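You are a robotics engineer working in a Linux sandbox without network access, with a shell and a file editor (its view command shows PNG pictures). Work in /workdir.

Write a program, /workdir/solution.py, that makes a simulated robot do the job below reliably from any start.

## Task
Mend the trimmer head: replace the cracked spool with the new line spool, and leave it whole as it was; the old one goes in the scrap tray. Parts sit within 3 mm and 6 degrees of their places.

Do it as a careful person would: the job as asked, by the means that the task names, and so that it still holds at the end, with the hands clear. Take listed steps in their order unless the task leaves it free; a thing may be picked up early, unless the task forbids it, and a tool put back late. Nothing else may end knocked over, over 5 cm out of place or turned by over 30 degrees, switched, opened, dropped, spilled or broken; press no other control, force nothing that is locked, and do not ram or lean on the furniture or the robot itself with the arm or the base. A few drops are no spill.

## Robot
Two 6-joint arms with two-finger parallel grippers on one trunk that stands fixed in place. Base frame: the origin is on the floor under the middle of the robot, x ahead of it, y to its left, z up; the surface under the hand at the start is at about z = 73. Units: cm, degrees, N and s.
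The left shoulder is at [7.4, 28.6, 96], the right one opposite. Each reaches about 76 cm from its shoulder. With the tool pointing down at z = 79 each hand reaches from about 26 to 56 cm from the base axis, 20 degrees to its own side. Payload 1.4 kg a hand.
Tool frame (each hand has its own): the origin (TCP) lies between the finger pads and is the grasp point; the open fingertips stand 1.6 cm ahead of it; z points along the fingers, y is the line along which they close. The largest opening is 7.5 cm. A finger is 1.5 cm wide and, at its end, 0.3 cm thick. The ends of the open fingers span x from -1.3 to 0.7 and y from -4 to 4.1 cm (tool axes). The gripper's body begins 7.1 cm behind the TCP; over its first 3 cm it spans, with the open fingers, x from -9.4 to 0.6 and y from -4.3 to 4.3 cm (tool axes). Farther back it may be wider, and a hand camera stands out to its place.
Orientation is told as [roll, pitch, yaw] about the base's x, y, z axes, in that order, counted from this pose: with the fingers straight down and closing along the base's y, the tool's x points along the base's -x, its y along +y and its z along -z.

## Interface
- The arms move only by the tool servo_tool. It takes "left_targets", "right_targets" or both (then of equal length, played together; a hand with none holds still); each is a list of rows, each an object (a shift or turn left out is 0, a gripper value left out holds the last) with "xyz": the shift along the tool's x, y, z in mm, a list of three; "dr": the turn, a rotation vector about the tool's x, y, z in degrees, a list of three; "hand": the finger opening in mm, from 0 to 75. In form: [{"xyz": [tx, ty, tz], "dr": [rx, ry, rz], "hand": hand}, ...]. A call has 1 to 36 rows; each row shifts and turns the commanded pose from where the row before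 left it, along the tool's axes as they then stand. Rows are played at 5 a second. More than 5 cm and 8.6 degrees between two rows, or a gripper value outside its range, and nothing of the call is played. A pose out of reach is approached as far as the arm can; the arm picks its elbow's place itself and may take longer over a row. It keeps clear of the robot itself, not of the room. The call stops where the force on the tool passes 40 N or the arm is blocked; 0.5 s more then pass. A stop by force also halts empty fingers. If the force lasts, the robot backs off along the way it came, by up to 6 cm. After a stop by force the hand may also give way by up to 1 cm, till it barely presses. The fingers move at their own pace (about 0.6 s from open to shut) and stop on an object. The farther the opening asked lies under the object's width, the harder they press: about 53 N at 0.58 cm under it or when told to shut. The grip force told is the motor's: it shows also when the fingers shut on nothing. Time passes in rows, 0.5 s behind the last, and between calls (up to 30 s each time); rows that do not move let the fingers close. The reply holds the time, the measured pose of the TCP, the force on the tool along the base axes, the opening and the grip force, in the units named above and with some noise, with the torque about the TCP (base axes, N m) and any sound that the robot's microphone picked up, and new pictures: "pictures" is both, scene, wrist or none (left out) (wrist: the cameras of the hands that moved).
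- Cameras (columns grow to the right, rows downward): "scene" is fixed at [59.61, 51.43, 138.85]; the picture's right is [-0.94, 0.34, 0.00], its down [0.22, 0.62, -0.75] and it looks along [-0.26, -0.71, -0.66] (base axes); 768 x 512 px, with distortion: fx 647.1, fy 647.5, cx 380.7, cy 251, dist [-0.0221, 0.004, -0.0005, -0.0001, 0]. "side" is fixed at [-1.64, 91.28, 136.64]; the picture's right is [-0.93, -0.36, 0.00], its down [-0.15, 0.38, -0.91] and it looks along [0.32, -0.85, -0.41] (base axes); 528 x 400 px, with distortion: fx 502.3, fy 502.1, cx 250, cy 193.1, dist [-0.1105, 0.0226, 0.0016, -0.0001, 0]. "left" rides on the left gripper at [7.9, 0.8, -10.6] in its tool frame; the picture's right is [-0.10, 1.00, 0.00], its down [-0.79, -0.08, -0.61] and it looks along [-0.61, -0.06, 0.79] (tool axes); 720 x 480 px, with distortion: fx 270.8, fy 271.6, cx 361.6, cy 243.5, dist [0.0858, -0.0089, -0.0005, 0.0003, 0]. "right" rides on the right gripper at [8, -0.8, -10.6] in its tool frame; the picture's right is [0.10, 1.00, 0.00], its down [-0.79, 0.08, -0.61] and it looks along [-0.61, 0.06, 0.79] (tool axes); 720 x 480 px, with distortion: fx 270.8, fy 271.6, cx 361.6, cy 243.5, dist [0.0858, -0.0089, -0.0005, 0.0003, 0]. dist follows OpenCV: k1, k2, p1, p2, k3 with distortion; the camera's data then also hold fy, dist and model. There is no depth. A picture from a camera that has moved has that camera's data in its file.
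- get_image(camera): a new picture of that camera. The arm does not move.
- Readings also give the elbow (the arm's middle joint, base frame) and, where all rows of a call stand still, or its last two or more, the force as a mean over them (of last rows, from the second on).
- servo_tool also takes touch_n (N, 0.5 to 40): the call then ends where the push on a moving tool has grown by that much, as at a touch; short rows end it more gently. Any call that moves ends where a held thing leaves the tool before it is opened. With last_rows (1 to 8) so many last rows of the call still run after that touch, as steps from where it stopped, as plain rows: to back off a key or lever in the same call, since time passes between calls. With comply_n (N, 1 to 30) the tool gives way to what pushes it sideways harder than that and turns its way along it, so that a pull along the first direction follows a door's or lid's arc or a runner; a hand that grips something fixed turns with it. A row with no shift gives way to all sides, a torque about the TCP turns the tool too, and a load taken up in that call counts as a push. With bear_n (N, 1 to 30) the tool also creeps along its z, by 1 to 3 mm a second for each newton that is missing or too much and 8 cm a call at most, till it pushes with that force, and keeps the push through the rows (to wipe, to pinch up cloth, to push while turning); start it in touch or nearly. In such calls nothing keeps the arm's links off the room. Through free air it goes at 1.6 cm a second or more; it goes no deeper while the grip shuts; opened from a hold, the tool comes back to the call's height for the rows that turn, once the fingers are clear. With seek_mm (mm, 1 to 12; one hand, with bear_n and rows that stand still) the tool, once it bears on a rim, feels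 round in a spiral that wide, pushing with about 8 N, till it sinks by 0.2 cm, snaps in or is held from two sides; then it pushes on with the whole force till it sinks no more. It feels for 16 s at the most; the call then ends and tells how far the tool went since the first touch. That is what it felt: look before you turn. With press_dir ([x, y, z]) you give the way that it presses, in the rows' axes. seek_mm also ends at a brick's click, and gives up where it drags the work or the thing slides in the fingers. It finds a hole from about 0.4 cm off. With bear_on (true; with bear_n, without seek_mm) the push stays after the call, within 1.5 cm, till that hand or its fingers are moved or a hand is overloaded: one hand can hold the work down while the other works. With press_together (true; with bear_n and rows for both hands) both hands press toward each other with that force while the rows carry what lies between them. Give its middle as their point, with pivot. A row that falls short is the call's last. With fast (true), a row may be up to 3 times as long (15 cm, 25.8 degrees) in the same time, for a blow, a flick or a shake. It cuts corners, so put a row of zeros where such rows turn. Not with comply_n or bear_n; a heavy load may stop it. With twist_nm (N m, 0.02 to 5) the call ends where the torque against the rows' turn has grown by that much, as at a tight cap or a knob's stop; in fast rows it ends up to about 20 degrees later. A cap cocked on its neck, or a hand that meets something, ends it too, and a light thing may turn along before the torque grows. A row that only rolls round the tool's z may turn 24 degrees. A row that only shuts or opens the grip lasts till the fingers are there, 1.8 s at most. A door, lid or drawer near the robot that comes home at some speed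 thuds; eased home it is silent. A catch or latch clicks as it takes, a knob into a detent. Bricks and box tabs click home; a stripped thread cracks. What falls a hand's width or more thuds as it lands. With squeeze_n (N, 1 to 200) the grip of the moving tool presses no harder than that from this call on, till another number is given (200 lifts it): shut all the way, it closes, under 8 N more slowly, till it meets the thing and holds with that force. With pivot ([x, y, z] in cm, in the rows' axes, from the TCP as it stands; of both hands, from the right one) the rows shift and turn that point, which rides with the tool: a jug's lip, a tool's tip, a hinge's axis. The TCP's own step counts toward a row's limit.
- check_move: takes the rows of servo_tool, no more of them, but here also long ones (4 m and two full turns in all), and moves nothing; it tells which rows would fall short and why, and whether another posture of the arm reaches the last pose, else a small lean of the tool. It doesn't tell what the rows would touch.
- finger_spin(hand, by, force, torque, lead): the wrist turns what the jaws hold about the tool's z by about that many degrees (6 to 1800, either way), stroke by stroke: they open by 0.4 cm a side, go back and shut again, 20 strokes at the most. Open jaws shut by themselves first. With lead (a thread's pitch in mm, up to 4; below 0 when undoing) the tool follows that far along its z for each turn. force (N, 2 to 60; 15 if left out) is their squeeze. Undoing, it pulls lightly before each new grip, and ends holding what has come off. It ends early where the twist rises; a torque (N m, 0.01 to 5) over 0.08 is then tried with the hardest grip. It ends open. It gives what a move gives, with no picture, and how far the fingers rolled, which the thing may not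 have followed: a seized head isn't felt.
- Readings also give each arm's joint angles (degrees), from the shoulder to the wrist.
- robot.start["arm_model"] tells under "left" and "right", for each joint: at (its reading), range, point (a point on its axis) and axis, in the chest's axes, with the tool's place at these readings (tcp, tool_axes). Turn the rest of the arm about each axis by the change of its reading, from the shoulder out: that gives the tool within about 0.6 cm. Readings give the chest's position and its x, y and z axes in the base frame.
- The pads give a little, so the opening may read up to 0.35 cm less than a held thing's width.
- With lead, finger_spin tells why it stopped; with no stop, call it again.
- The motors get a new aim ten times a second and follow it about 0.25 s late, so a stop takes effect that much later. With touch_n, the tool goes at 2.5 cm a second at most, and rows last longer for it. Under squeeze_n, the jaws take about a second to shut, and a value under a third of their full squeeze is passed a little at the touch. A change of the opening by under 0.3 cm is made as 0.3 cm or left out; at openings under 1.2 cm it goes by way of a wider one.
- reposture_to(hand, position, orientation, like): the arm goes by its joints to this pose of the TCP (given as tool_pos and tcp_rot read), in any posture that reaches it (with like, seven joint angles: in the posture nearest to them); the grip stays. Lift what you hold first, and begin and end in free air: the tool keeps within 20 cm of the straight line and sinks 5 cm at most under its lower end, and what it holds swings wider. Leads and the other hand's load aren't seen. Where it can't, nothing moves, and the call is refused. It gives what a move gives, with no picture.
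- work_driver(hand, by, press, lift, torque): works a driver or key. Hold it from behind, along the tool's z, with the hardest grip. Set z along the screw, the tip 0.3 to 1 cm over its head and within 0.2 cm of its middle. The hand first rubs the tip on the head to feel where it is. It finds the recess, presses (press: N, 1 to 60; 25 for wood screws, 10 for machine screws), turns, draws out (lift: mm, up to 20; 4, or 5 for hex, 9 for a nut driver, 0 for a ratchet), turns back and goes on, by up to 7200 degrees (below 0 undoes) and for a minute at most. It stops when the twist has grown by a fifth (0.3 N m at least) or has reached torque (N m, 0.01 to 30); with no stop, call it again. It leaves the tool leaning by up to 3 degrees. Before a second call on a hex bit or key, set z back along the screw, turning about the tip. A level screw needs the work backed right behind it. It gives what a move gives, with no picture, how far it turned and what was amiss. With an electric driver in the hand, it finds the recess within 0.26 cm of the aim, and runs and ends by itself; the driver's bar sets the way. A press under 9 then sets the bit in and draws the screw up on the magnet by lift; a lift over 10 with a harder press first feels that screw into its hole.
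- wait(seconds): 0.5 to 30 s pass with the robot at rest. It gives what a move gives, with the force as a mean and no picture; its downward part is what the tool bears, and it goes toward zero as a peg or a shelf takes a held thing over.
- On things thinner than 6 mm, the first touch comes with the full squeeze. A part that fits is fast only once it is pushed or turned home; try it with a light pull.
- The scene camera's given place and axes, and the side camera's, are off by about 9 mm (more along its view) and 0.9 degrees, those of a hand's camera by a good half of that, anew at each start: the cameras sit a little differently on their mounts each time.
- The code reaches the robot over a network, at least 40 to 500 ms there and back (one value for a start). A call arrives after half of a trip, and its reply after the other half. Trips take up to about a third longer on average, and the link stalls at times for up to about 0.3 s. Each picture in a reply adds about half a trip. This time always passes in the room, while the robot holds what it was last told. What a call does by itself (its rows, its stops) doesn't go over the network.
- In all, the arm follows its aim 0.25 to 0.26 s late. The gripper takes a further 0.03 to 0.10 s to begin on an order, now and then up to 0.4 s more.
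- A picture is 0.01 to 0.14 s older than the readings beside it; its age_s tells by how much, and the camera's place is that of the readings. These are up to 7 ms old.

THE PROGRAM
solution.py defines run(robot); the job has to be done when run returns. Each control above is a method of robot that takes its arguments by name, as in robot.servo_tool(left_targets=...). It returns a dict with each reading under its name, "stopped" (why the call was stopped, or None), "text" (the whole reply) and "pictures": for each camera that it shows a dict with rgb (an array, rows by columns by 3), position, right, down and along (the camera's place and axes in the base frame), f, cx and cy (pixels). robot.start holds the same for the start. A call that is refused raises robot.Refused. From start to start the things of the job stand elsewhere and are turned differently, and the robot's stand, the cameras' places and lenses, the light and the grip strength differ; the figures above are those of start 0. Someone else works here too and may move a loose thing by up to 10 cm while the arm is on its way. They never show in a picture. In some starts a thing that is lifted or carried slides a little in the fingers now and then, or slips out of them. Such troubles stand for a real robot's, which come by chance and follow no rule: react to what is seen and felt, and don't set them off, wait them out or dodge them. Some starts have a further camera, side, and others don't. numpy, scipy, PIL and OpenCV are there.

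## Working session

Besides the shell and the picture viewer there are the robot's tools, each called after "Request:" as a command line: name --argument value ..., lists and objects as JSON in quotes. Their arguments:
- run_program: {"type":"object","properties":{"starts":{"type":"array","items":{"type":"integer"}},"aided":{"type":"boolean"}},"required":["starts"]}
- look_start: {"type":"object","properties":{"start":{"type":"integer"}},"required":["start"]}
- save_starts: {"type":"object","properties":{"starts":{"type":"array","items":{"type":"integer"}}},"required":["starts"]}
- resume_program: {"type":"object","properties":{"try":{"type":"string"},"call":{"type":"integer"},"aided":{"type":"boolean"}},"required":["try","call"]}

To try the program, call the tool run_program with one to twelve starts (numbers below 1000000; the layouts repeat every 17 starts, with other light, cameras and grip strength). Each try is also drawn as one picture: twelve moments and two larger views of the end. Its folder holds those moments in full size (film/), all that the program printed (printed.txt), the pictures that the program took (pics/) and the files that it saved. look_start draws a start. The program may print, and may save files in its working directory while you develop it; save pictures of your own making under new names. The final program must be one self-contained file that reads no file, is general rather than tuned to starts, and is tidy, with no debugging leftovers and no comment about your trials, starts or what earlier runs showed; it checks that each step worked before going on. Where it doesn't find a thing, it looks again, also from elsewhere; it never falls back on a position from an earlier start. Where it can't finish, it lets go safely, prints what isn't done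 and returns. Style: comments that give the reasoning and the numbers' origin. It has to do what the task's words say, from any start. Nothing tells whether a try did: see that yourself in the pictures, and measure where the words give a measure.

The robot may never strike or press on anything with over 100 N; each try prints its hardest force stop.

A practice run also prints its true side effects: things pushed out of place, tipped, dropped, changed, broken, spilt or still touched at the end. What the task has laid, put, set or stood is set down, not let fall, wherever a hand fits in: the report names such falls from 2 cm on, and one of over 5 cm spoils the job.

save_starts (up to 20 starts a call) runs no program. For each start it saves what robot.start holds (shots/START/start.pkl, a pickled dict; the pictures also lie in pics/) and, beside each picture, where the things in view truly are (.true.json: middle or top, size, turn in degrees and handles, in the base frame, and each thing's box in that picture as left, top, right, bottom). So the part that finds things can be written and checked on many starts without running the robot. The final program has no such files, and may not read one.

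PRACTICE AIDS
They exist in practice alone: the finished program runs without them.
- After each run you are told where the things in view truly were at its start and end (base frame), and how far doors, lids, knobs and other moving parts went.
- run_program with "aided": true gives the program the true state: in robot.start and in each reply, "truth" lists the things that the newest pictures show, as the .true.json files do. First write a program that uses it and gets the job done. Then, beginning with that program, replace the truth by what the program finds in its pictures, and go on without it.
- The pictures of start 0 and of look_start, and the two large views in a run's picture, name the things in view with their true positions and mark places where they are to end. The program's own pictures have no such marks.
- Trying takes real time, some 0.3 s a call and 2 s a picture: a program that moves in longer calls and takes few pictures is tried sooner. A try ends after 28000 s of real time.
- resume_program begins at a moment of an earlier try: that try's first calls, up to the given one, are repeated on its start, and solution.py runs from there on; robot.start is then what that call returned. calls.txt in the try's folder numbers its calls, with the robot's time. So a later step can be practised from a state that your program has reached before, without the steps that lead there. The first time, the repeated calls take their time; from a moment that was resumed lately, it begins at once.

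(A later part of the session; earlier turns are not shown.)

```bash
cd /workdir/dev; ls; cat final.sh build.sh; wc -l p1_vision.py p2_hand.py p3_job.py; cat p3_job.py
```

```text
build.sh
c1.py
c2.py
c3.py
dbg.py
dv.py
e1.py
e2.py
e3.py
e4.py
e5.py
e6.py
ex.py
final.sh
fing.py
lg.py
mont.py
p1_old.py
p1_vision.py
p2_hand.py
p2_old.py
p3_job.py
p3_old.py
sm.py
st.py
stage.py
stage2.py
t1.py
t10.py
t11.py
t12.py
t13.py
t14.py
t15.py
t2.py
t3.py
t4.py
t5.py
t6.py
t7.py
t8.py
t9.py
tails.py
tr.sh
u.py
vis0.py
wd.py
cd /workdir/dev; cat p1_vision.py p2_hand.py p3_job.py | grep -v "^ *trace(" > ../solution.py; python -m py_compile ../solution.py && rm -rf ../__pycache__; grep -n "trace" ../solution.py; awk 'length>120{print FILENAME": "FNR" "length}' ../solution.py; python -m pyflakes ../solution.py 2>/dev/null
cd /workdir/dev; cat p1_vision.py p2_hand.py p3_job.py dbg.py > ../solution.py; python -m py_compile ../solution.py && rm -rf ../__pycache__
  513 p1_vision.py
  213 p2_hand.py
  679 p3_job.py
 1405 total


# ---------------------------------------------------------------- the job

AS_FOUND = ['housing', 'cracked spool', 'knob', 'cover']
MENDED = ['housing', 'new spool', 'knob', 'cover']
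# The height over its seat at which a part is 0.5 cm short of its first guide, and so has to be lined up: the
# housing's rim guides the spool, the spool's hub the knob, and the knob the cover (heights from OUTLINES).
ENTRY = {'new spool': 3.5, 'knob': 2.3, 'cover': 3.4}
# The grips to choose from. Leaning outward adds reach, and keeps the pads flat on an upright wall.
YAWS, LEANS = np.arange(-120, 121, 10), np.arange(-20, 31, 5)
POSES = (about(2, YAWS) @ about(1, -LEANS)[:, None] @ DOWN).reshape(-1, 3, 3)
OUT_OF_REACH = 1000.  # a cost that no sum of lesser drawbacks comes up to
MAP = level_grid(1.)


class Tray:
    radius, height = 9.2, TRAY_RIM  # the circle round its rounded corners, for keeping clear of it

    def __init__(self, xy, yaw, z):
        self.foot, self.axes = at_height(xy, z), about(2, yaw)

    def holds(self, body):
        """Whether the body lies flat within the rim, give or take 1 cm for the tray's coarser fit."""
        inside = np.abs((body.foot - self.foot) @ self.axes)[:2] < TRAY_HALF - body.radius + 1
        return inside.all() and angle(body.axis, UP) < 10


class Job:
    def __init__(self, robot):
        self.robot = robot
        self.hands = [Hand(robot, 'left'), Hand(robot, 'right')]
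        self.things = {}  # the loose parts by name, and under 'housing' the head with all that sits in it
        self.tray = None
        self.wood = np.zeros(MAP.shape[:2], bool)  # where the board was last seen bare
        self.turned = {'cover': 0., 'knob': 0.}  # these two are to end facing the way they did
        self.astray = None  # a part that has left the fingers and has not been seen at rest yet
        self.head_seen_by = None
        self.lookouts = []
        self.surveyed = self.swept = self.scrapped = self.latched = False
        self.regrip = False  # the part in hand lies badly and has to go by way of the board
        self.squeeze = 30  # enough to draw the cover off its catches, and well short of the full 53 N

    @property
    def head(self):
        return self.things['housing']

    def seat(self, name):
        return self.head.foot + SEAT[name] * UP

    def place_of(self, name):
        """The part as a body of its own, whether it lies loose or sits in the head."""
        return self.things.get(name) or Body([name], self.seat(name))

    def raised(self, name):
        """Whether the part is in or on the head. The lowest seat lies 3.4 cm over the board."""
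        return self.place_of(name).foot[2] > self.head.foot[2] + 2

    # ------------------------------------------------------------ finding things

    def others(self, view, name=None):
        """All known bodies but the named one: they may hide it or show behind it."""
        bodies = [body for key, body in self.things.items() if key != name]
        return bodies + ([view.hand.carried()] if view.hand and view.hand.held else [])

    def guesses(self, view, name):
        """Poses to fit from: where the thing was, wherever its colour shows, and where it may have fallen."""
        known = self.things.get(name)
        names = known.names if known else AS_FOUND if name == 'housing' else [name]
        z = view.hand.floor if view.hand else BOARD_Z
        if known:
            yield Body(names, known.foot, known.axis)
        if name == self.astray:
            yield Body(names, self.seat(name))
        yield from (Body(names, foot) for foot in likely_places(view, names, z, self.others(view, name)))
        if name == self.astray and view.hand:
            # Perched on the head: a spool lies flat on the rim, while knob and cover hang outward from what
            # they should have gone over. Either way the middle is about 8.5 cm up.
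            for way in ring(0, 1, 8):
                axis = unit(UP + (0 if 'spool' in name else .5) * way)
                yield Body(names, self.head.foot + 8.5 * UP + 1.4 * way - axis * known.height / 2, axis)
        if name == self.astray == 'cracked spool':
            # Its colour does not stand out from the steel, so the tray's floor is tried all over.
            for x in (-2.2, 0, 2.2):
                for y in (-.9, .9):
                    yield Body(names, self.tray.foot + self.tray.axes @ [x, y, TRAY_FLOOR])
        if known:  # a fit draws in from about 1 cm, so this ring widens it to 2.5 cm
            yield from (Body(names, foot, known.axis) for foot in ring(known.foot, 1.6, 6))

    def detect(self, view, name):
        """The thing as this picture shows it, or None."""
        known, others = self.things.get(name), self.others(view, name)
        best, best_edges = None, 0.
        for body in self.guesses(view, name):
            if view.hand:
                edges = fit(view, body, others, 2., 8. if name == self.astray else 3., 18)
            else:  # from afar a picture tells little about height and tilt
                edges = fit(view, body, others, (3, 3, .3), 1., 6)
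            colours, in_view = colour_match(view, body, others)
            trace('detect', view=view, body=body, others=others, edges=edges, colours=colours, in_view=in_view)
            # The less likely the place, the better the fit has to be: the leaflet has drawings of the parts.
            # 15 cm is what someone may move a thing, plus the errors of two cameras.
            moved = np.linalg.norm(body.foot - known.foot) if known else np.inf
            least = .4 if moved < 1 else .5 if moved < 15 else .65
            if edges > max(best_edges, least) and colours > .55 and in_view > .1:
                best, best_edges = body, edges
            if best_edges > .75:
                break
        return best

    def sight(self, view, name):
        """Notes where a picture shows the thing. False if it doesn't show it."""
        body, hand = self.detect(view, name), view.hand
        if body is None:
            return False
        self.things[name] = body
        if name == 'housing':
            self.head_seen_by = hand
        if not hand:
            body.axis = UP
            return True
        # What is low and tilts no more than the hand may be off (6 degrees at first) stands flat on the board.
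        flat = body.foot[2] < hand.floor + 2.5 and angle(body.axis, UP) < (5 if hand.levelled else 9)
        if flat or name == 'housing':
            hand.level_by(view, body)
            if abs(body.foot[2] - hand.floor) < 1.5 or name == 'housing':
                hand.floor = body.foot[2]
        self.chart(view)
        return True

    def sight_tray(self, view):
        """Likewise for the tray. The fixed cameras have more in view that could pass for one."""
        z = view.hand.floor if view.hand else BOARD_Z
        score, xy, yaw = find_tray(view, z, self.others(view))
        trace('tray', view=view, score=score, xy=xy, yaw=yaw, others=self.others(view))
        found = score > (.6 if view.hand else .72)
        if found:
            self.tray = Tray(xy, yaw, z)
        return found

    def chart(self, view):
        """Notes where the board is bare. Rays flatter than 30 degrees would put it too far off, and what
        looks dull or black may only lie in the arm's shadow, so neither changes the map."""
        ground = at_height(MAP, view.hand.floor)
        shown = in_sight(view, ground, self.others(view))
        shown &= np.linalg.norm(ground - view.pos, axis=-1) < 2 * (view.pos[2] - view.hand.floor)
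        seen = view.colour_at(ground)
        self.wood = np.where(shown & ~np.isin(seen, (DULL, BLACK)), seen == WOOD, self.wood)

    def fixed_views(self):
        for camera in ('scene', 'side'):
            if camera in self.robot.start['pictures']:
                yield View(self.robot.get_image(camera=camera)['pictures'][camera])

    def look_at(self, hand, middle, radius, height):
        """A picture of a disc, from the place at that height over the board which shows the most of it."""
        # The camera looks outward, and the leaflet stands beyond the board, so all places are short of the disc.
        out = apart(middle, hand.base)
        tcp = np.array([[hand.around(hand.bearing(middle) + np.degrees(aside / out), max(out - back, 20), 0)]
                        for aside in range(-18, 19, 6) for back in (2, 8, 14, 20)])
        poses = hand.upright(YAWS) if hand.held else POSES
        tcp = at_height(tcp, hand.floor + height).repeat(len(poses), 1)
        tcp[..., 2] += self.headroom(tcp[:, :, None] + hand.corners() @ poses.transpose(0, 2, 1)).max(-1).clip(0)
        disc = np.vstack([ring(middle, share * radius, 10) for share in (.2, .6, 1)])
        cost = hand.strain(tcp, poses) / 2 - 15 * hand.would_show(tcp, poses, disc)
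        cost += np.linalg.norm(tcp - middle, axis=-1) / 8 + apart(tcp, hand.tcp) / 30
        cost += OUT_OF_REACH * ~hand.reaches(tcp, poses, 2.)
        cost += 2 * sum(apart(tcp, tried) < 5 for tried in self.lookouts)  # the same look would fail the same way
        i, k = np.unravel_index(cost.argmin(), cost.shape)
        self.lookouts.append(tcp[i, k])
        trace('lookout', tcp=tcp[i, k], rpy=Rotation.from_matrix(poses[k] @ DOWN).as_euler('xyz', degrees=True), middle=middle, cost=cost[i, k])
        self.travel(hand, tcp[i, k], poses[k])
        return self.check_load(hand)

    def sweep(self):
        """Pictures of all the ground in reach. A hand with a load does it alone, so as not to be sent to rest."""
        for hand in [h for h in self.hands if h.held] or self.hands:
            for bearing in np.sign(hand.base[1]) * np.array([-50, -20, 10, 40]):
                yield self.look_at(hand, hand.around(bearing, 38, hand.floor), 18, 23)

    def outlooks(self, hand, thing):
        """Pictures from ever more places, for a thing that is not where it was thought to be."""
        if hand and thing:
            yield self.look_at(hand, thing.foot, thing.radius + 10, 19)
        yield from self.fixed_views()
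        yield from self.sweep()
        yield from self.fixed_views()  # the arms stand elsewhere by now

    def search(self, name, hand):
        print(f'Looking for the {name} from elsewhere.')
        for view in self.outlooks(hand, self.things.get(name)):
            if self.sight(view, name):
                return view
        raise GiveUp(f'the {name} was not found')

    def search_tray(self, hand):
        print('Looking for the tray from elsewhere.')
        if not any(self.sight_tray(view) for view in self.outlooks(hand, self.tray)):
            raise GiveUp('the scrap tray was not found')

    def refind(self, view, name, leeway):
        """Sights a thing under the hand. If it is off by more than leeway, the way to it is planned anew."""
        was = self.things[name].foot
        if not self.sight(view, name):
            self.withdraw(view.hand)
            self.search(name, view.hand)
            raise Setback(f'the {name} was not under the hand')
        if apart(self.things[name].foot, was) > leeway:
            raise Setback(f'the {name} was not where it had been')

    def survey(self):
        """Finds head, new spool and tray before anything is taken apart."""
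        views = [*(hand.view() for hand in self.hands), *self.fixed_views()]
        for name in ('housing', 'new spool'):
            if not any(self.sight(view, name) for view in views):
                self.search(name, None)
        # A look at the head from high up shows the bare board on both sides of it.
        hand = min(self.hands, key=lambda h: apart(self.head.foot, h.base))
        overview = self.look_at(hand, self.head.foot, 24, 23)
        if not self.sight(overview, 'housing'):
            self.search('housing', hand)
        if not any(self.sight_tray(view) for view in [overview] + views):
            self.search_tray(hand)
        self.surveyed = True

    def check_load(self, hand):
        """A new picture, and from it how the part lies in the fingers now."""
        view = hand.view()
        if not hand.held:
            return view
        # First where it was, then wherever it can have slid between the pads, which are 1.5 cm wide.
        tries = [((0, 0, 0), .3, 3., 6)] + [((x, 0, z), 1., 10., 16) for z in (0, 1.2) for x in (0, -1.2, 1.2)]
        best, best_edges = hand.carried(), .35
        for offset, *leeway in tries:
            body = hand.carried()
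            body.foot += hand.R @ offset
            edges = fit(view, body, list(self.things.values()), *leeway)
            trace('held', view=view, body=body, others=list(self.things.values()), edges=edges)
            if edges > best_edges:
                best, best_edges = body, edges
            if edges > .6:
                break
        hand.hold(best)
        return view

    def settle(self, hand):
        """Finds out how the part that was let go, or has slipped, has come to rest."""
        name, view = self.astray, hand.view()
        if not self.sight(view, name):
            view = self.search(name, hand)
        if view.hand and np.linalg.norm(self.things[name].foot - self.seat(name)) < 3:
            # Both are fitted afresh, each allowing for the other. The fits are good to 0.15 cm and 1.5 degrees,
            # while a part that has caught on its guide stands 1 cm or more too high.
            if self.sight(view, 'housing') and self.sight(view, name):
                part, stack = self.things[name], self.head.names + [name]
                trace('settle', off=part.foot - self.seat(name), tilt=angle(part.axis, UP))
                seated = np.linalg.norm(part.foot - self.seat(name)) < .4 and angle(part.axis, UP) < 4
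                if seated and stack in (MENDED[:len(stack)], AS_FOUND[:len(stack)]):
                    del self.things[name]
                    self.things['housing'] = Body(stack, self.head.foot)
        elif name == 'cracked spool':
            self.sight_tray(view)
            self.scrapped = self.tray.holds(self.things[name])
        self.astray = None

    # ------------------------------------------------------------ planning
< truncated lines 321-419 >
...  if best[0] >= OUT_OF_REACH:
            self.no_way(f'there is no place in reach for the {name}')
        return best[1:]

    # ------------------------------------------------------------ moving

    def fly(self, hand, tcp, R):
        """Up and over, no higher than the things under the way make necessary, as height costs reach."""
        ways = []
        for bulge in (0, 6):  # a way that bows outward may pass round the slab's corner instead of over it
            points, poses = hand.arc(tcp, R, bulge)
            swept = points[:, None] + hand.corners() @ poses.transpose(0, 2, 1)
            # 5.6 cm clears the tallest loose part, wherever someone may have put it in the meantime.
            rise = np.maximum(self.headroom(swept), hand.floor + 5.6 - swept[..., 2]).max(1)
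            points[:, 2] = np.maximum(points[:, 2], (points[:, 2] + rise).max())
            ways.append((points[:, 2].mean() + bulge / 5 + 5 * (~hand.reaches(points, poses, .5)).any(), points, poses))
        _, points, poses = min(ways, key=lambda way: way[0])
        if points[0, 2] > hand.tcp[2] + .3:
            hand.move(points[0], hand.R, step=2.)
        hand.follow(zip(points[1:], poses[1:]))

    def rest(self, hand):
        """Out to the hand's own side, high over the slab's end, where it hides nothing and is in no way."""
        if not hand.resting:
            bearing = 40 * np.sign(hand.base[1])
            self.fly(hand, hand.around(bearing, 25, 99), about(2, bearing) @ about(1, -5) @ DOWN)
            hand.resting = True

    def travel(self, hand, tcp, R):
        """One hand works at a time, so the other is sent to rest first."""
        self.rest(self.hands[hand is self.hands[0]])
        self.fly(hand, tcp, R)

    def withdraw(self, hand):
        """Straight up till the fingertips, or the load, are clear of everything near them.
        The first 3 cm go slowly, as that is how far a part runs in its guide."""
        tip = hand.carried().foot if hand.held else hand.tcp + 1.6 * hand.R[:, 2]
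        rise = max(self.headroom(ring(tip, 4, 8)).max(), hand.floor + 8 - tip[2])
        if rise > .5:
            hand.shift(min(rise, 3), step=.4)
        if rise > 3:
            hand.shift(rise - 3, step=1.5)

    def carry(self, hand, foot, turn):
        R = hand.upright(turn)
        self.travel(hand, foot - R @ hand.held.foot, R)
        return self.check_load(hand)

    # ------------------------------------------------------------ handling the parts

    def grip_pose(self, name, R):
        part = self.place_of(name)
        R = turn_onto(UP, part.axis) @ R
        return part.foot + GRIPS[name][0] * part.axis - PAD * R[:, 2], R

    def approach(self, name, goal):
        """Brings the open fingers of the better hand round the part, with two looks on the way in."""
        key = name if name in self.things else 'housing'
        hand, R = self.choose_grip(name, goal)
        tcp, axes = self.grip_pose(name, R)
        # Over the board the first look is from farther back, to take in a part that has been moved.
        self.travel(hand, tcp - (6 if self.raised(name) else 10) * axes[:, 2], axes)
        hand.open(GRIPS[name][2])
        self.refind(hand.view(), key, 5)
        (tcp, axes), axis = self.grip_pose(name, R), self.place_of(name).axis
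        hand.move(tcp + (hand.tcp[2] - 1 - tcp[2]) * axis, axes, step=2.)
        hand.move(tcp + 3 * axis, axes)
        self.refind(hand.view(), key, 1)
        # Each move starts from the measured pose, so the shorter they get, the less the soft joints leave over.
        (tcp, axes), axis = self.grip_pose(name, R), self.place_of(name).axis
        hand.move(tcp + 2 * axis, axes)
        hand.move(tcp + UP, axes, step=.5)
        trace('near', hand=hand, tcp=tcp)
        if hand.lower(hand.tcp[2] - tcp[2], force=8) and hand.tcp[2] > tcp[2] + .5:
            raise Setback(f'the fingers met something on the way down to the {name}')
        return hand

    def take_out(self, name):
        """Strikes the part from the loose things, or else from the top of the head."""
        if not self.things.pop(name, None):
            self.things['housing'] = Body(self.head.names[:-1], self.head.foot)

    def pick(self, name, goal):
        hand = self.approach(name, goal)
        hand.close(self.squeeze)
        trace('closed', hand=hand, name=name)
        if abs(hand.opening - GRIPS[name][1]) > .4:
            raise Setback(f'the fingers shut to {hand.opening} cm, which is not the width of the {name}')
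        hand.hold(self.place_of(name))
        # The pads have drawn the part to their middle and set its wall along them.
        hand.held.foot[1] = hand.held.axis[1] = 0
        hand.held.axis = unit(hand.held.axis)
        hand.gripped_as = hand.R
        self.take_out(name)
        self.scrapped &= name != 'cracked spool'
        self.astray = None
        self.withdraw(hand)
        self.chart(self.check_load(hand))
        return hand

    def let_go(self, hand, turn):
        """Opens on a part that is borne, rises and looks how it stands."""
        name = self.astray = hand.held.name
        self.things[name], self.regrip = hand.carried(), False
        if name in self.turned:
            self.turned[name] += turn
        hand.open(GRIPS[name][2])
        self.withdraw(hand)
        self.settle(hand)

    def set_down(self, hand, foot, turn):
        """Lowers the load till it is borne, which may be up to 2.5 cm under the height that was reckoned."""
        def over():
            return hand.carried().foot[2] - foot[2]

        hand.bring_foot(foot + (over() - .5) * UP, turn)
        hand.bring_foot(foot + 4.5 * UP, turn)  # still over the tray's rim and any loose part
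        borne = hand.lower(over() + 2.5)
        if borne and over() > 1:  # friction can pass for a touch, but not for one twice as hard
            borne = hand.lower(over() + 2.5, force=12)
        trace('down', hand=hand, foot=foot, borne=borne)
        if not borne or over() > 1.6:
            self.wood[apart(MAP, foot) < 3] = False
            raise Setback(f'the {hand.held.name} did not come to rest at the height of its place')
        self.let_go(hand, turn)

    def park(self, hand, foot, turn):
        foot = at_height(foot, hand.floor)
        self.carry(hand, foot + 6 * UP, turn)
        self.set_down(hand, foot, turn)

    def scrap(self, hand):
        """Looks at the tray from beside it, as the spool would hide it from above, and sets the spool in."""
        if not self.sight_tray(self.look_at(hand, self.tray.foot + TRAY_RIM * UP, 12, 15)):
            self.search_tray(hand)
            raise Setback('the tray was not beside the hand')
        kind, foot, turn = self.choose_place(hand, 'tray')
        if kind == 'board':
            self.park(hand, foot, turn)
            return
        # If enough of the rim shows past the spool, the view from close over it is the better one.
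        if self.sight_tray(self.carry(hand, foot - 8 * hand.upright(turn)[:, 2], turn)):
            kind, foot, turn = self.choose_place(hand, 'tray')
        if kind == 'tray':
            self.set_down(hand, foot, turn)

    def insert(self, hand, turn):
        """Lines the part up with the housing, both seen in the same pictures, and lowers it in."""
        name = hand.held.name
        if self.head_seen_by is not hand:  # the arms disagree about its place, and the load would hide half of it
            self.refind(self.look_at(hand, self.head.foot + 3 * UP, 10, 15), 'housing', 6)
        view = self.carry(hand, self.head.foot + (self.head.height + 1.5) * UP, turn)
        for looks in range(6):
            self.refind(view, 'housing', 1 if looks else 5)
            part, seat = hand.carried(), self.seat(name)
            off = apart(part.foot, seat)
            trace('align', hand=hand, part=part, seat=seat)
            if looks and off < .3 and angle(part.axis, UP) < 1.5:  # so short a way is left to the joints' readings
                break
            hand.bring_foot(at_height(seat, part.foot[2] if off > 1.5 else seat[2] + ENTRY[name] + .8), turn)
            view = self.check_load(hand)
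        for height in (.4, 0.):  # two small steps downward take up the joints' backlash of about 0.3 cm
            hand.bring_foot(seat + (ENTRY[name] + height) * UP, turn, step=.2)
        trace('entry', hand=hand, seat=seat)
        hand.lower(ENTRY[name] + 1.2)
        if hand.carried().foot[2] > seat[2] + .4:  # it may only be rubbing in its guide
            hand.lower(hand.carried().foot[2] - seat[2] + 1.2, force=10)
        self.check_load(hand)
        trace('seat', hand=hand, seat=seat)
        if hand.carried().foot[2] > seat[2] + .5:
            self.regrip = True
            raise Setback(f'the {name} stopped short of its seat')
        self.let_go(hand, turn)

    def latch(self):
        """Presses the cover home with the open fingertips on its shoulder, and tries it with a light pull."""
        hand = self.approach('cover', None)
        z = hand.tcp[2]
        for force in (25, 32):  # push fits take 30 N at most, and the arm stops at 40
            hand.lower(4, force)
            trace('pressed', hand=hand)
            hand.shift(z + .3 - hand.tcp[2])
            # The arm gives 1 cm for 14 N, so 0.8 cm pulls on a latched cover with about 10 N, and a weak grip
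            # slides before the catches yield. A loose cover just comes along, for under 2 N.
            hand.close(10)
            before = hand.force[2]
            hand.shift(.8)
            fast = before - hand.force[2] > 5
            trace('pull', rise=0, pull=before - hand.force[2], opening=hand.opening)
            hand.shift(-.8)
            hand.open(WIDE_OPEN)
            if fast:
                break
        # The cover counts as loose until a picture shows that the pull has left it in its seat.
        cover = self.place_of('cover')
        self.take_out('cover')
        self.things['cover'], self.astray = cover, 'cover'
        self.withdraw(hand)
        self.settle(hand)
        self.latched = fast and self.head.names == MENDED
        if not self.latched:
            raise Setback('the cover does not hold yet')

    # ------------------------------------------------------------ the order of things

    def transfer(self, name, goal):
        """Takes the part to its goal, or to the board if that is the better way there."""
        hand = next((h for h in self.hands if h.held), None) or self.pick(name, goal)
        kind, foot, turn = self.choose_place(hand, goal)
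        if kind == 'housing':
            self.insert(hand, turn)
        elif kind == 'tray':
            self.scrap(hand)
        else:
            self.park(hand, foot, turn)

    def in_the_way(self, name):
        """Whether a loose part overlaps the head, the tray or another part by more than the errors of sight."""
        if name == 'housing' or (name == 'cracked spool' and self.scrapped):
            return False
        part = self.things[name]
        return any(apart(part.foot, other.foot) < part.radius + other.radius - 1.5
                   for other in (*self.things.values(), self.tray) if other is not part)

    def next_part(self):
        """The part that has to be moved next, or None if all are in their places."""
        stack = self.head.names
        for hand in self.hands:
            if hand.held:
                return hand.held.name
        fallen = [name for name in self.things if self.in_the_way(name)]
        if fallen:
            self.regrip = True
            return max(fallen, key=lambda name: self.things[name].foot[2])
        if stack != MENDED[:len(stack)]:
            return stack[-1]
        if not self.scrapped:
            return 'cracked spool'
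        return MENDED[len(stack)] if stack != MENDED else None

    def next_step(self):
        name, stack = self.next_part(), self.head.names
        if name is None:
            self.latch()
        elif name == 'cracked spool':
            self.transfer(name, 'tray')
        else:
            due = self.scrapped and stack + [name] == MENDED[:len(stack) + 1]
            self.transfer(name, 'housing' if due and not self.regrip else 'board')

    def recover(self):
        """After a setback: clear of the work, with open fingers unless they hold a part."""
        for hand in self.hands:
            if not hand.resting:
                if not hand.held:
                    hand.open(WIDE_OPEN)
                self.withdraw(hand)
                if self.astray:
                    self.settle(hand)

    def mend(self):
        shaken = False
        for _ in range(30):  # the job takes 7 steps if nothing goes amiss and one hand reaches all
            try:
                if shaken:
                    self.recover()
                shaken = False
                if not self.surveyed:
                    self.survey()
                self.next_step()
            except Setback as setback:
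                print(f'Setback: {setback}.')
                shaken = True
                if isinstance(setback, Slip):  # the search begins under the hand, and the next grip is firmer
                    name = self.astray = setback.part.name
                    self.things[name] = Body([name], at_height(setback.part.foot, self.head.foot[2]))
                    self.squeeze, self.regrip = 45, False
            if self.latched:
                return
        raise GiveUp('the setbacks do not end')

    def stand_down(self):
        """Sets down whatever is still held, and takes both hands away from the work."""
        for hand in sorted(self.hands, key=lambda h: not h.held):
            with suppress(Setback, GiveUp):
                if hand.held:
                    self.transfer(hand.held.name, 'board')
            with suppress(Setback):
                if hand.held:  # no free place was reached, so it goes straight down till something bears it
                    hand.lower(hand.carried().foot[2] - hand.floor + 2.5)
            with suppress(Setback):
                if not hand.resting:
                    hand.open(WIDE_OPEN)
                    self.withdraw(hand)
                    self.rest(hand)

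    def undone(self):
        stack = self.head.names if 'housing' in self.things else AS_FOUND
        tasks = {'the cracked spool is not in the scrap tray': self.scrapped}
        for count, name in enumerate(MENDED[1:], 2):
            tasks[f'the {name} is not fitted'] = stack[:count] == MENDED[:count]
        tasks['the cover is not known to be fast'] = self.latched
        return [task for task, done in tasks.items() if not done]


def run(robot):
    job = Job(robot)
    try:
        job.mend()
    except GiveUp as reason:
        print(f'Giving up, as {reason}.')
    finally:
        job.stand_down()
        undone = job.undone()
        print(f'Not done: {"; ".join(undone)}.' if undone else 'The head is mended and the old spool is in the tray.')
```

```bash
cd /workdir/dev; sed -n 250,360p p3_job.py
```

```text
            view = self.search(name, hand)
        if view.hand and np.linalg.norm(self.things[name].foot - self.seat(name)) < 3:
            # Both are fitted afresh, each allowing for the other. The fits are good to 0.15 cm and 1.5 degrees,
            # while a part that has caught on its guide stands 1 cm or more too high.
            if self.sight(view, 'housing') and self.sight(view, name):
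                part, stack = self.things[name], self.head.names + [name]
                trace('settle', off=part.foot - self.seat(name), tilt=angle(part.axis, UP))
                seated = np.linalg.norm(part.foot - self.seat(name)) < .4 and angle(part.axis, UP) < 4
                if seated and stack in (MENDED[:len(stack)], AS_FOUND[:len(stack)]):
                    del self.things[name]
                    self.things['housing'] = Body(stack, self.head.foot)
        elif name == 'cracked spool':
            self.sight_tray(view)
            self.scrapped = self.tray.holds(self.things[name])
        self.astray = None

    # ------------------------------------------------------------ planning
    # Costs only rank the choices. One unit is a small drawback, as in Hand.strain.

    def headroom(self, points, skip=()):
        """How far each point would have to rise to pass 1.5 cm over all that lies within 2 cm of it."""
        top = np.where(from_slab(points) < 2, SLAB_HIGH[2], 0.)
        for name, body in {**self.things, 'tray': self.tray}.items():
            if body and name not in skip:
                top = np.maximum(top, (apart(points, body.foot) < body.radius + 2) * (body.foot[2] + body.height))
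        return top + 1.5 - points[..., 2]

    def effort(self, hand, name, feet, poses, skip=()):
        """The cost of holding the part at each of these feet (rows) in each of these poses (columns)."""
        height, _, opening = GRIPS[name]
        tcp = feet[:, None] + height * UP - PAD * poses[:, :, 2]
        cost = hand.strain(tcp, poses)
        # The hand also has to come in from behind, and to rise till its load would clear the head. The two arms
        # disagree about a place by up to 4 cm, so that much reach to spare is worth something.
        stations = tcp, tcp - 6 * poses[:, :, 2], at_height(tcp, BOARD_Z + 15.5)
        for spare, penalty in ((.5, OUT_OF_REACH), (2., 4.), (4., 1.5)):
            cost += penalty * ~np.all([hand.reaches(at, poses, spare) for at in stations], 0)
        corners = tcp[:, :, None] + hand.outline(opening) @ poses.transpose(0, 2, 1)
        return cost + 5 * self.headroom(corners, (name, *skip)).max(-1).clip(0)

    def spots(self, name):
        """Places on the board with bare wood all round the part, and a cost for the cramped and the far ones."""
        radius, from_head = Body([name], UP).radius, apart(MAP, self.head.foot)
        bare = cv2.morphologyEx(self.wood.astype(np.uint8), cv2.MORPH_CLOSE, np.ones((2, 2)))
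        _, patches = cv2.connectedComponents(bare)
        bare &= np.isin(patches, patches[from_head < 12])  # wood that does not join up with the head's is no board
        gap = np.minimum(cv2.distanceTransform(bare, cv2.DIST_L2, 5), from_slab(MAP) - 2) - radius
        for body in (*self.things.values(), self.tray):
            gap = np.minimum(gap, apart(MAP, body.foot) - body.radius - radius)
        free = (gap > (1 if self.swept else 2))[::2, ::2]  # the map's error, which a look from all sides lessens
        cost = (5 - gap).clip(0) ** 2 / 2 + from_head / 15
        return at_height(MAP[::2, ::2][free], self.head.foot[2]), cost[::2, ::2][free]

    def places(self, name, goal):
        """Where the part may go next, as a list of (kind, feet, costs). On the way to head or tray the board
        is a halfway house, from which either hand can go on: one may not reach both ends."""
        feet, cost = self.spots(name)
        if goal == 'board':
            return [('board', feet, cost)]
        if goal == 'housing':
            aims, aim_cost = self.seat(name)[None], np.zeros(1)
        else:  # all of these leave 1.7 cm between spool and rim; the slab may overhang one end of the tray
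            offsets = np.array([(x, y, TRAY_FLOOR) for x in (-1.5, 0, 1.5) for y in (-.5, 0, .5)])
            aims = self.tray.foot + offsets @ self.tray.axes.T
            aim_cost = (offsets[:, :2] != 0).sum(1) + 3 * (8 - from_slab(aims)).clip(0)
        shape, onward = (-1, len(LEANS), len(YAWS)), []
        for hand in self.hands:
            up = self.effort(hand, name, feet, POSES).reshape(shape).min(2)
            down = (self.effort(hand, name, aims, POSES, [goal]) + aim_cost[:, None]).reshape(shape).min((0, 2))
            onward.append((up + down).min(1))
        return [(goal, aims, aim_cost), ('board', feet, cost + 6 + np.min(onward, 0))]

    def turn_cost(self, name, turn):
        return np.abs(self.turned[name] + turn) / 4 if name in self.turned else np.abs(turn) / 200

    def no_way(self, reason):
        """Breaks off a step that has no plan. The first time, a better look at everything may yet give one."""
        if self.swept:
            raise GiveUp(reason)
        self.swept = True
        for view in self.sweep():
            for name in list(self.things):
                self.sight(view, name)
            self.chart(view)
        raise Setback(reason)

    def choose_grip(self, name, goal):
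        """The hand and its orientation for taking the part up. The lean has to suit both ends of the way."""
        part, places = self.place_of(name), self.places(name, goal) if goal else []
        poses, skip = turn_onto(UP, part.axis) @ POSES, ['housing'] * int(self.raised(name))
        options = []
        for hand in self.hands:
            cost = self.effort(hand, name, part.foot[None], poses, skip).reshape(len(LEANS), -1) + 2 * hand.resting
            if places:
                there = np.vstack([self.effort(hand, name, feet, POSES, [kind]) + extra[:, None]
                                   for kind, feet, extra in places]).min(0, initial=OUT_OF_REACH)
                cost += (there.reshape(len(LEANS), 1, -1) + self.turn_cost(name, YAWS - YAWS[:, None])).min(2)
            options.append((cost.min(), hand, POSES[cost.argmin()]))
        cost, hand, R = min(options, key=lambda option: option[0])
        trace('grip', name=name, hand=hand, R=R, cost=cost)
        if cost >= OUT_OF_REACH:
            self.no_way(f'no hand reaches the {name} and a place for it')
        return hand, R

    def choose_place(self, hand, goal):
        """Kind of place, foot and turn about the vertical for the part in this hand."""
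        name, options = hand.held.name, []
        for kind, feet, extra in self.places(name, goal):
            if len(feet):
                cost = self.effort(hand, name, feet, hand.upright(YAWS), [kind])
                cost += extra[:, None] + self.turn_cost(name, YAWS)
```

```bash
cd /workdir/dev; cat p2_hand.py; cat stage2.py
```

```text
# ---------------------------------------------------------------- one arm

DOWN = np.diag([-1., 1., -1.])  # the tool's axes at roll, pitch and yaw 0
# The arm's build, from robot.start['arm_model']: the wrist in tool axes, the shoulder as (radius, height) from
# the arm's upright axis, the links' lengths, and how far the wrist may bend and twist.
WRIST = np.array([-4.3, 0., -16.65])
SHOULDER, UPPER_ARM, FOREARM, LAST_LINK = (2., 96.), 26.4, 25.2, 7.4
MOST_BEND, MOST_TWIST = 102., 95.

PAD = 1.  # a part is held this far ahead of the TCP, as neck and hub are only 1.4 and 1.7 cm high
# Per part: the height of the grip over its foot (cover's neck, knob's wall, spool's hub), its width there, and
# the opening to come in with. That leaves about 1 cm a side, and at a hub it stays inside the housing's rim.
GRIPS = {'cover': (2.18, 5.72, 7.5), 'knob': (1.6, 4.75, 7.2),
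         'new spool': (3.22, 3.13, 5.6), 'cracked spool': (3.22, 3.13, 5.6)}
WIDE_OPEN = 7.5


class Setback(Exception):
    """A step did not go as planned; the job goes on from what a new look shows."""


class Slip(Setback):
    """The fingers have lost their part."""

    def __init__(self, part):
        super().__init__(f'the {part.name} slipped from the fingers')
        self.part = part


class GiveUp(Exception):
    """The job cannot be finished."""


class Hand:
    """One arm with its gripper and camera."""

    def __init__(self, robot, side):
        self.robot, self.side = robot, side
        self.base = np.array(robot.start['arm_model'][side]['point'][0][:2])
        self.level, self.levelled = np.eye(3), False  # the tool's true tilt against its reading
        self.floor = BOARD_Z  # the board's height as this arm reads it
        self.mount, self.mount_score = np.zeros(3), 0.
        self.held = None  # the part in the fingers, in tool axes
        self.gripped_as = None  # the tool's orientation when it took the part
        self.resting = False
        self.read(robot.start)

    def read(self, reply):
        self.tcp = np.array(reply[self.side + '_tool_pos'], float)
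        self.reading = Rotation.from_euler('xyz', reply[self.side + '_tcp_rot'], degrees=True).as_matrix() @ DOWN
        self.opening = reply[self.side + '_opening']
        self.force = np.array(reply[self.side + '_contact_force'], float)

    def bearing(self, point):
        """The direction of a point from the arm's upright axis."""
        return np.degrees(np.arctan2(point[..., 1] - self.base[1], point[..., 0] - self.base[0]))

    def around(self, bearing, radius, z):
        return at_height(self.base, z) + radius * about(2, bearing)[:, 0]

    def correction(self, tcp):
        """The tilt's error lies in the joints beyond the first, so it swings round with the arm."""
        turn = about(2, self.bearing(tcp))
        return turn @ self.level @ turn.T

    @property
    def R(self):
        """The tool's true axes, as well as they are known."""
        return self.correction(self.tcp) @ self.reading

    def twist(self, tcp, R):
        """The tool's yaw against the arm's bearing."""
        return (np.degrees(np.arctan2(-R[..., 0, 1], R[..., 1, 1])) - self.bearing(tcp) + 180) % 360 - 180

    def reaches(self, tcp, R, spare):
        """Whether the arm would get to these poses even if they lay spare cm farther out. Seen from the side
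        it is a plane chain of three links, the last of which leans as the tool does."""
        wrist = tcp + R @ WRIST
        out = wrist[..., :2] - self.base
        pitch = np.arctan2((R[..., :2, 2] * unit(out)).sum(-1), -R[..., 2, 2])
        r = np.linalg.norm(out, axis=-1) + spare - SHOULDER[0] - LAST_LINK * np.sin(pitch)
        z = wrist[..., 2] - SHOULDER[1] + LAST_LINK * np.cos(pitch)
        d = np.hypot(r, z)
        cosine = (d * d + FOREARM ** 2 - UPPER_ARM ** 2) / (2 * d * FOREARM)
        bend = 180 - np.degrees(pitch + np.arctan2(r, z) + np.arccos(np.clip(cosine, -1, 1)))
        return (d > 15) & (d < UPPER_ARM + FOREARM) & (bend < MOST_BEND) & (abs(self.twist(wrist, R)) < MOST_TWIST)

    def strain(self, tcp, R):
        """A cost for poses far from the arm's easiest: 1 for a lean of 12 degrees or a twist of 45."""
        return (np.degrees(np.arccos(-R[..., 2, 2].clip(-1, 1))) / 12) ** 2 + (self.twist(tcp, R) / 45) ** 2

    @staticmethod
    def outline(opening):
        """Corners of the fingers, the gripper's body and the camera (tool axes), from the gripper's data."""
        w = opening / 2
        half = np.array([(0, w + .3, 1.3), (.6, w + 1, -1.5), (-3.4, w + .5, -1.5), (.6, w + 3.3, -5),
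                         (-5, w + 2, -5), (-9.4, 4.3, -6.5), (-9.4, 0, -6.5),
                         (6, 2.5, -8.8), (10, 2.5, -8.8), (10, 2.5, -12.5)])
        return np.vstack([half, half * [1, -1, 1]])

    def corners(self):
        """The outline as it is now, with the load's lower rim."""
        load = [self.held.foot + ring(0, self.held.radius, 8) @ frame_of(self.held.axis).T] if self.held else []
        return np.vstack([self.outline(self.opening), *load])

    def hold(self, body):
        self.held = Body(body.names, (body.foot - self.tcp) @ self.R, body.axis @ self.R)

    def carried(self):
        """The held part in the base frame."""
        return Body(self.held.names, self.tcp + self.R @ self.held.foot, self.R @ self.held.axis)

    def upright(self, turn):
        """The orientation that holds the load upright, turned by so much since the grip."""
        return about(2, turn) @ turn_onto(self.gripped_as @ self.held.axis, UP) @ self.gripped_as

    def view(self):
        """A picture of the hand's camera, its pose mended by what is known of the hand's errors."""
        view = View(self.robot.get_image(camera=self.side)['pictures'][self.side], self)
        # The dark fingers show badly against some grounds, so the mount is measured anew till they show well.
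        if self.opening > 7 and self.mount_score < .75:
            shift, score = finger_shift(view, self.tcp, self.reading, self.opening)
            if score > self.mount_score:
                self.mount, self.mount_score = shift, score
        view.pos -= self.reading @ self.mount
        view.swing(self.correction(self.tcp), self.tcp)
        view.hide_fingers(self.tcp, self.R, self.opening)
        return view

    def would_show(self, tcp, R, points):
        """The share of the points that the camera would show from each of these poses. Fingers and load
        hide the same part of the picture wherever the hand is, so the present view is taken into tool axes."""
        view = self.view()
        view.pos, view.axes = (view.pos - self.tcp) @ self.R, view.axes @ self.R
        shown = in_sight(view, (points - tcp[..., None, :]) @ R, [self.held] if self.held else [])
        return (shown & ~behind_slab((tcp + R @ view.pos)[..., None, :], points)).mean(-1)

    def level_by(self, view, body):
        """Takes a body that stands upright as the plumb line for the hand and for this picture."""
        swing, turn = turn_onto(body.axis, UP), about(2, self.bearing(self.tcp))
        self.level, self.levelled = turn.T @ swing @ turn @ self.level, True
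        view.swing(swing, self.tcp)
        body.foot, body.axis = self.tcp + swing @ (body.foot - self.tcp), UP

    def play(self, rows, **options):
        """Plays rows. True if they ended at the touch that was asked for."""
        try:
            reply = self.robot.servo_tool(**{self.side + '_targets': rows}, **options)
        except self.robot.Refused as refusal:
            raise Setback(f'a move was refused: {refusal}') from refusal
        self.read(reply)
        self.resting = False
        stopped = reply['stopped'] or ''
        # The pads give by 0.35 cm at most, so fingers that are 0.6 cm closer than the part is wide are empty.
        if self.held and ('left the tool' in stopped or self.opening < GRIPS[self.held.name][1] - .6):
            part, self.held = self.carried(), None
            raise Slip(part)
        if stopped and not ('touch_n' in options and 'as much as was asked' in stopped):
            raise Setback(stopped)
        return bool(stopped)

    def follow(self, poses, step=3.):
        """Goes through true poses in rows of step cm and 6 degrees at most; a row's limits are 5 and 8.6."""
        rows, tcp, R = [], self.tcp, self.reading
        for goal, axes in poses:
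            turn = Rotation.from_matrix(R.T @ self.correction(goal).T @ axes).as_rotvec(degrees=True)
            n = int(max(np.linalg.norm(goal - tcp) / step, np.linalg.norm(turn) / 6)) + 1
            for _ in range(n):
                rows.append({'xyz': (10 * (goal - tcp) @ R / n).tolist(), 'dr': (turn / n).tolist()})
                R = R @ Rotation.from_rotvec(turn / n, degrees=True).as_matrix()
            tcp = goal
        rows.append({})  # a still row lets the arm catch up before a picture is taken
        for i in range(0, len(rows), 36):
            self.play(rows[i:i + 36])
        if np.linalg.norm(self.tcp - tcp) > 3:  # the soft joints account for 1 cm or so
            raise Setback(f'the {self.side} hand fell short of its aim')

    def move(self, tcp, R, step=1.):
        self.follow([(tcp, R)], step)

    def bring_foot(self, foot, turn, step=1.):
        """Moves straight till the load stands upright with its foot there."""
        R = self.upright(turn)
        self.move(foot - R @ self.held.foot, R, step)

    def shift(self, dz, step=.25, **options):
        """Straight up or down with no correction sideways, so that a guided part is not forced."""
        n = min(int(abs(dz) / step) + 1, 36)
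        return self.play([{'xyz': (10 * dz * self.reading[2] / n).tolist()}] * n, **options)

    def lower(self, depth, force=6):
        """Down by depth at most. True if something bears the hand or its load. 6 N is just over what the
        joints' friction adds to the reading on a slow, straight way."""
        return self.shift(-depth, touch_n=force)

    def close(self, squeeze):
        self.play([{'hand': 0}] + [{}] * 3, squeeze_n=squeeze)

    def open(self, width):
        self.held = None
        if abs(self.opening - width) > .3:  # the gripper makes no smaller change
            self.play([{'hand': 10 * width}, {}])

    def arc(self, tcp, R, bulge):
        """Poses on the way to (tcp, R) round the arm's own axis, which keeps them all in reach."""
        ends = np.array([(self.bearing(p), apart(p, self.base), p[2]) for p in (self.tcp, tcp)])
        turns = Rotation.from_matrix(about(2, -ends[:, 0]) @ np.array([self.R, R]))
        s = np.linspace(0, 1, int(np.linalg.norm(tcp - self.tcp) / 2.4) + 2)
        way = ends[0] + s[:, None] * (ends[1] - ends[0])
        way[:, 1] += bulge * np.sin(np.pi * s)
        return np.array([self.around(*p) for p in way]), about(2, way[:, 0]) @ Slerp([0, 1], turns)(s).as_matrix()

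# ======== practice only: lets a carried part go in mid-air once or twice, over a chosen thing, to test the recovery
STAGED = []; _park = Job.park
def staged_park(self, hand, foot, turn):
    name = hand.held.name
    if name in STAGED or name == 'new spool': return _park(self, hand, foot, turn)
    STAGED.append(name); rng = np.random.default_rng(int(abs(self.head.foot[0]) * 1000) + len(STAGED))
    cands = [b for k, b in self.things.items() if k != 'housing'] + [self.tray]
    cands = [b for b in cands if hand.reaches(b.foot + 12 * UP, hand.upright(0), 3.)]
    if not cands: return _park(self, hand, foot, turn)
    b = cands[rng.integers(len(cands))]
    off = about(2, rng.uniform(0, 360))[:, 0] * rng.uniform(0, b.radius)
    self.carry(hand, at_height(b.foot + off, hand.floor + 6.5), 0); say('STAGE', name, getattr(b, 'name', 'tray'), off)
    slip = Slip(hand.carried()); hand.open(7.5); hand.shift(2); raise slip
Job.park = staged_park
```

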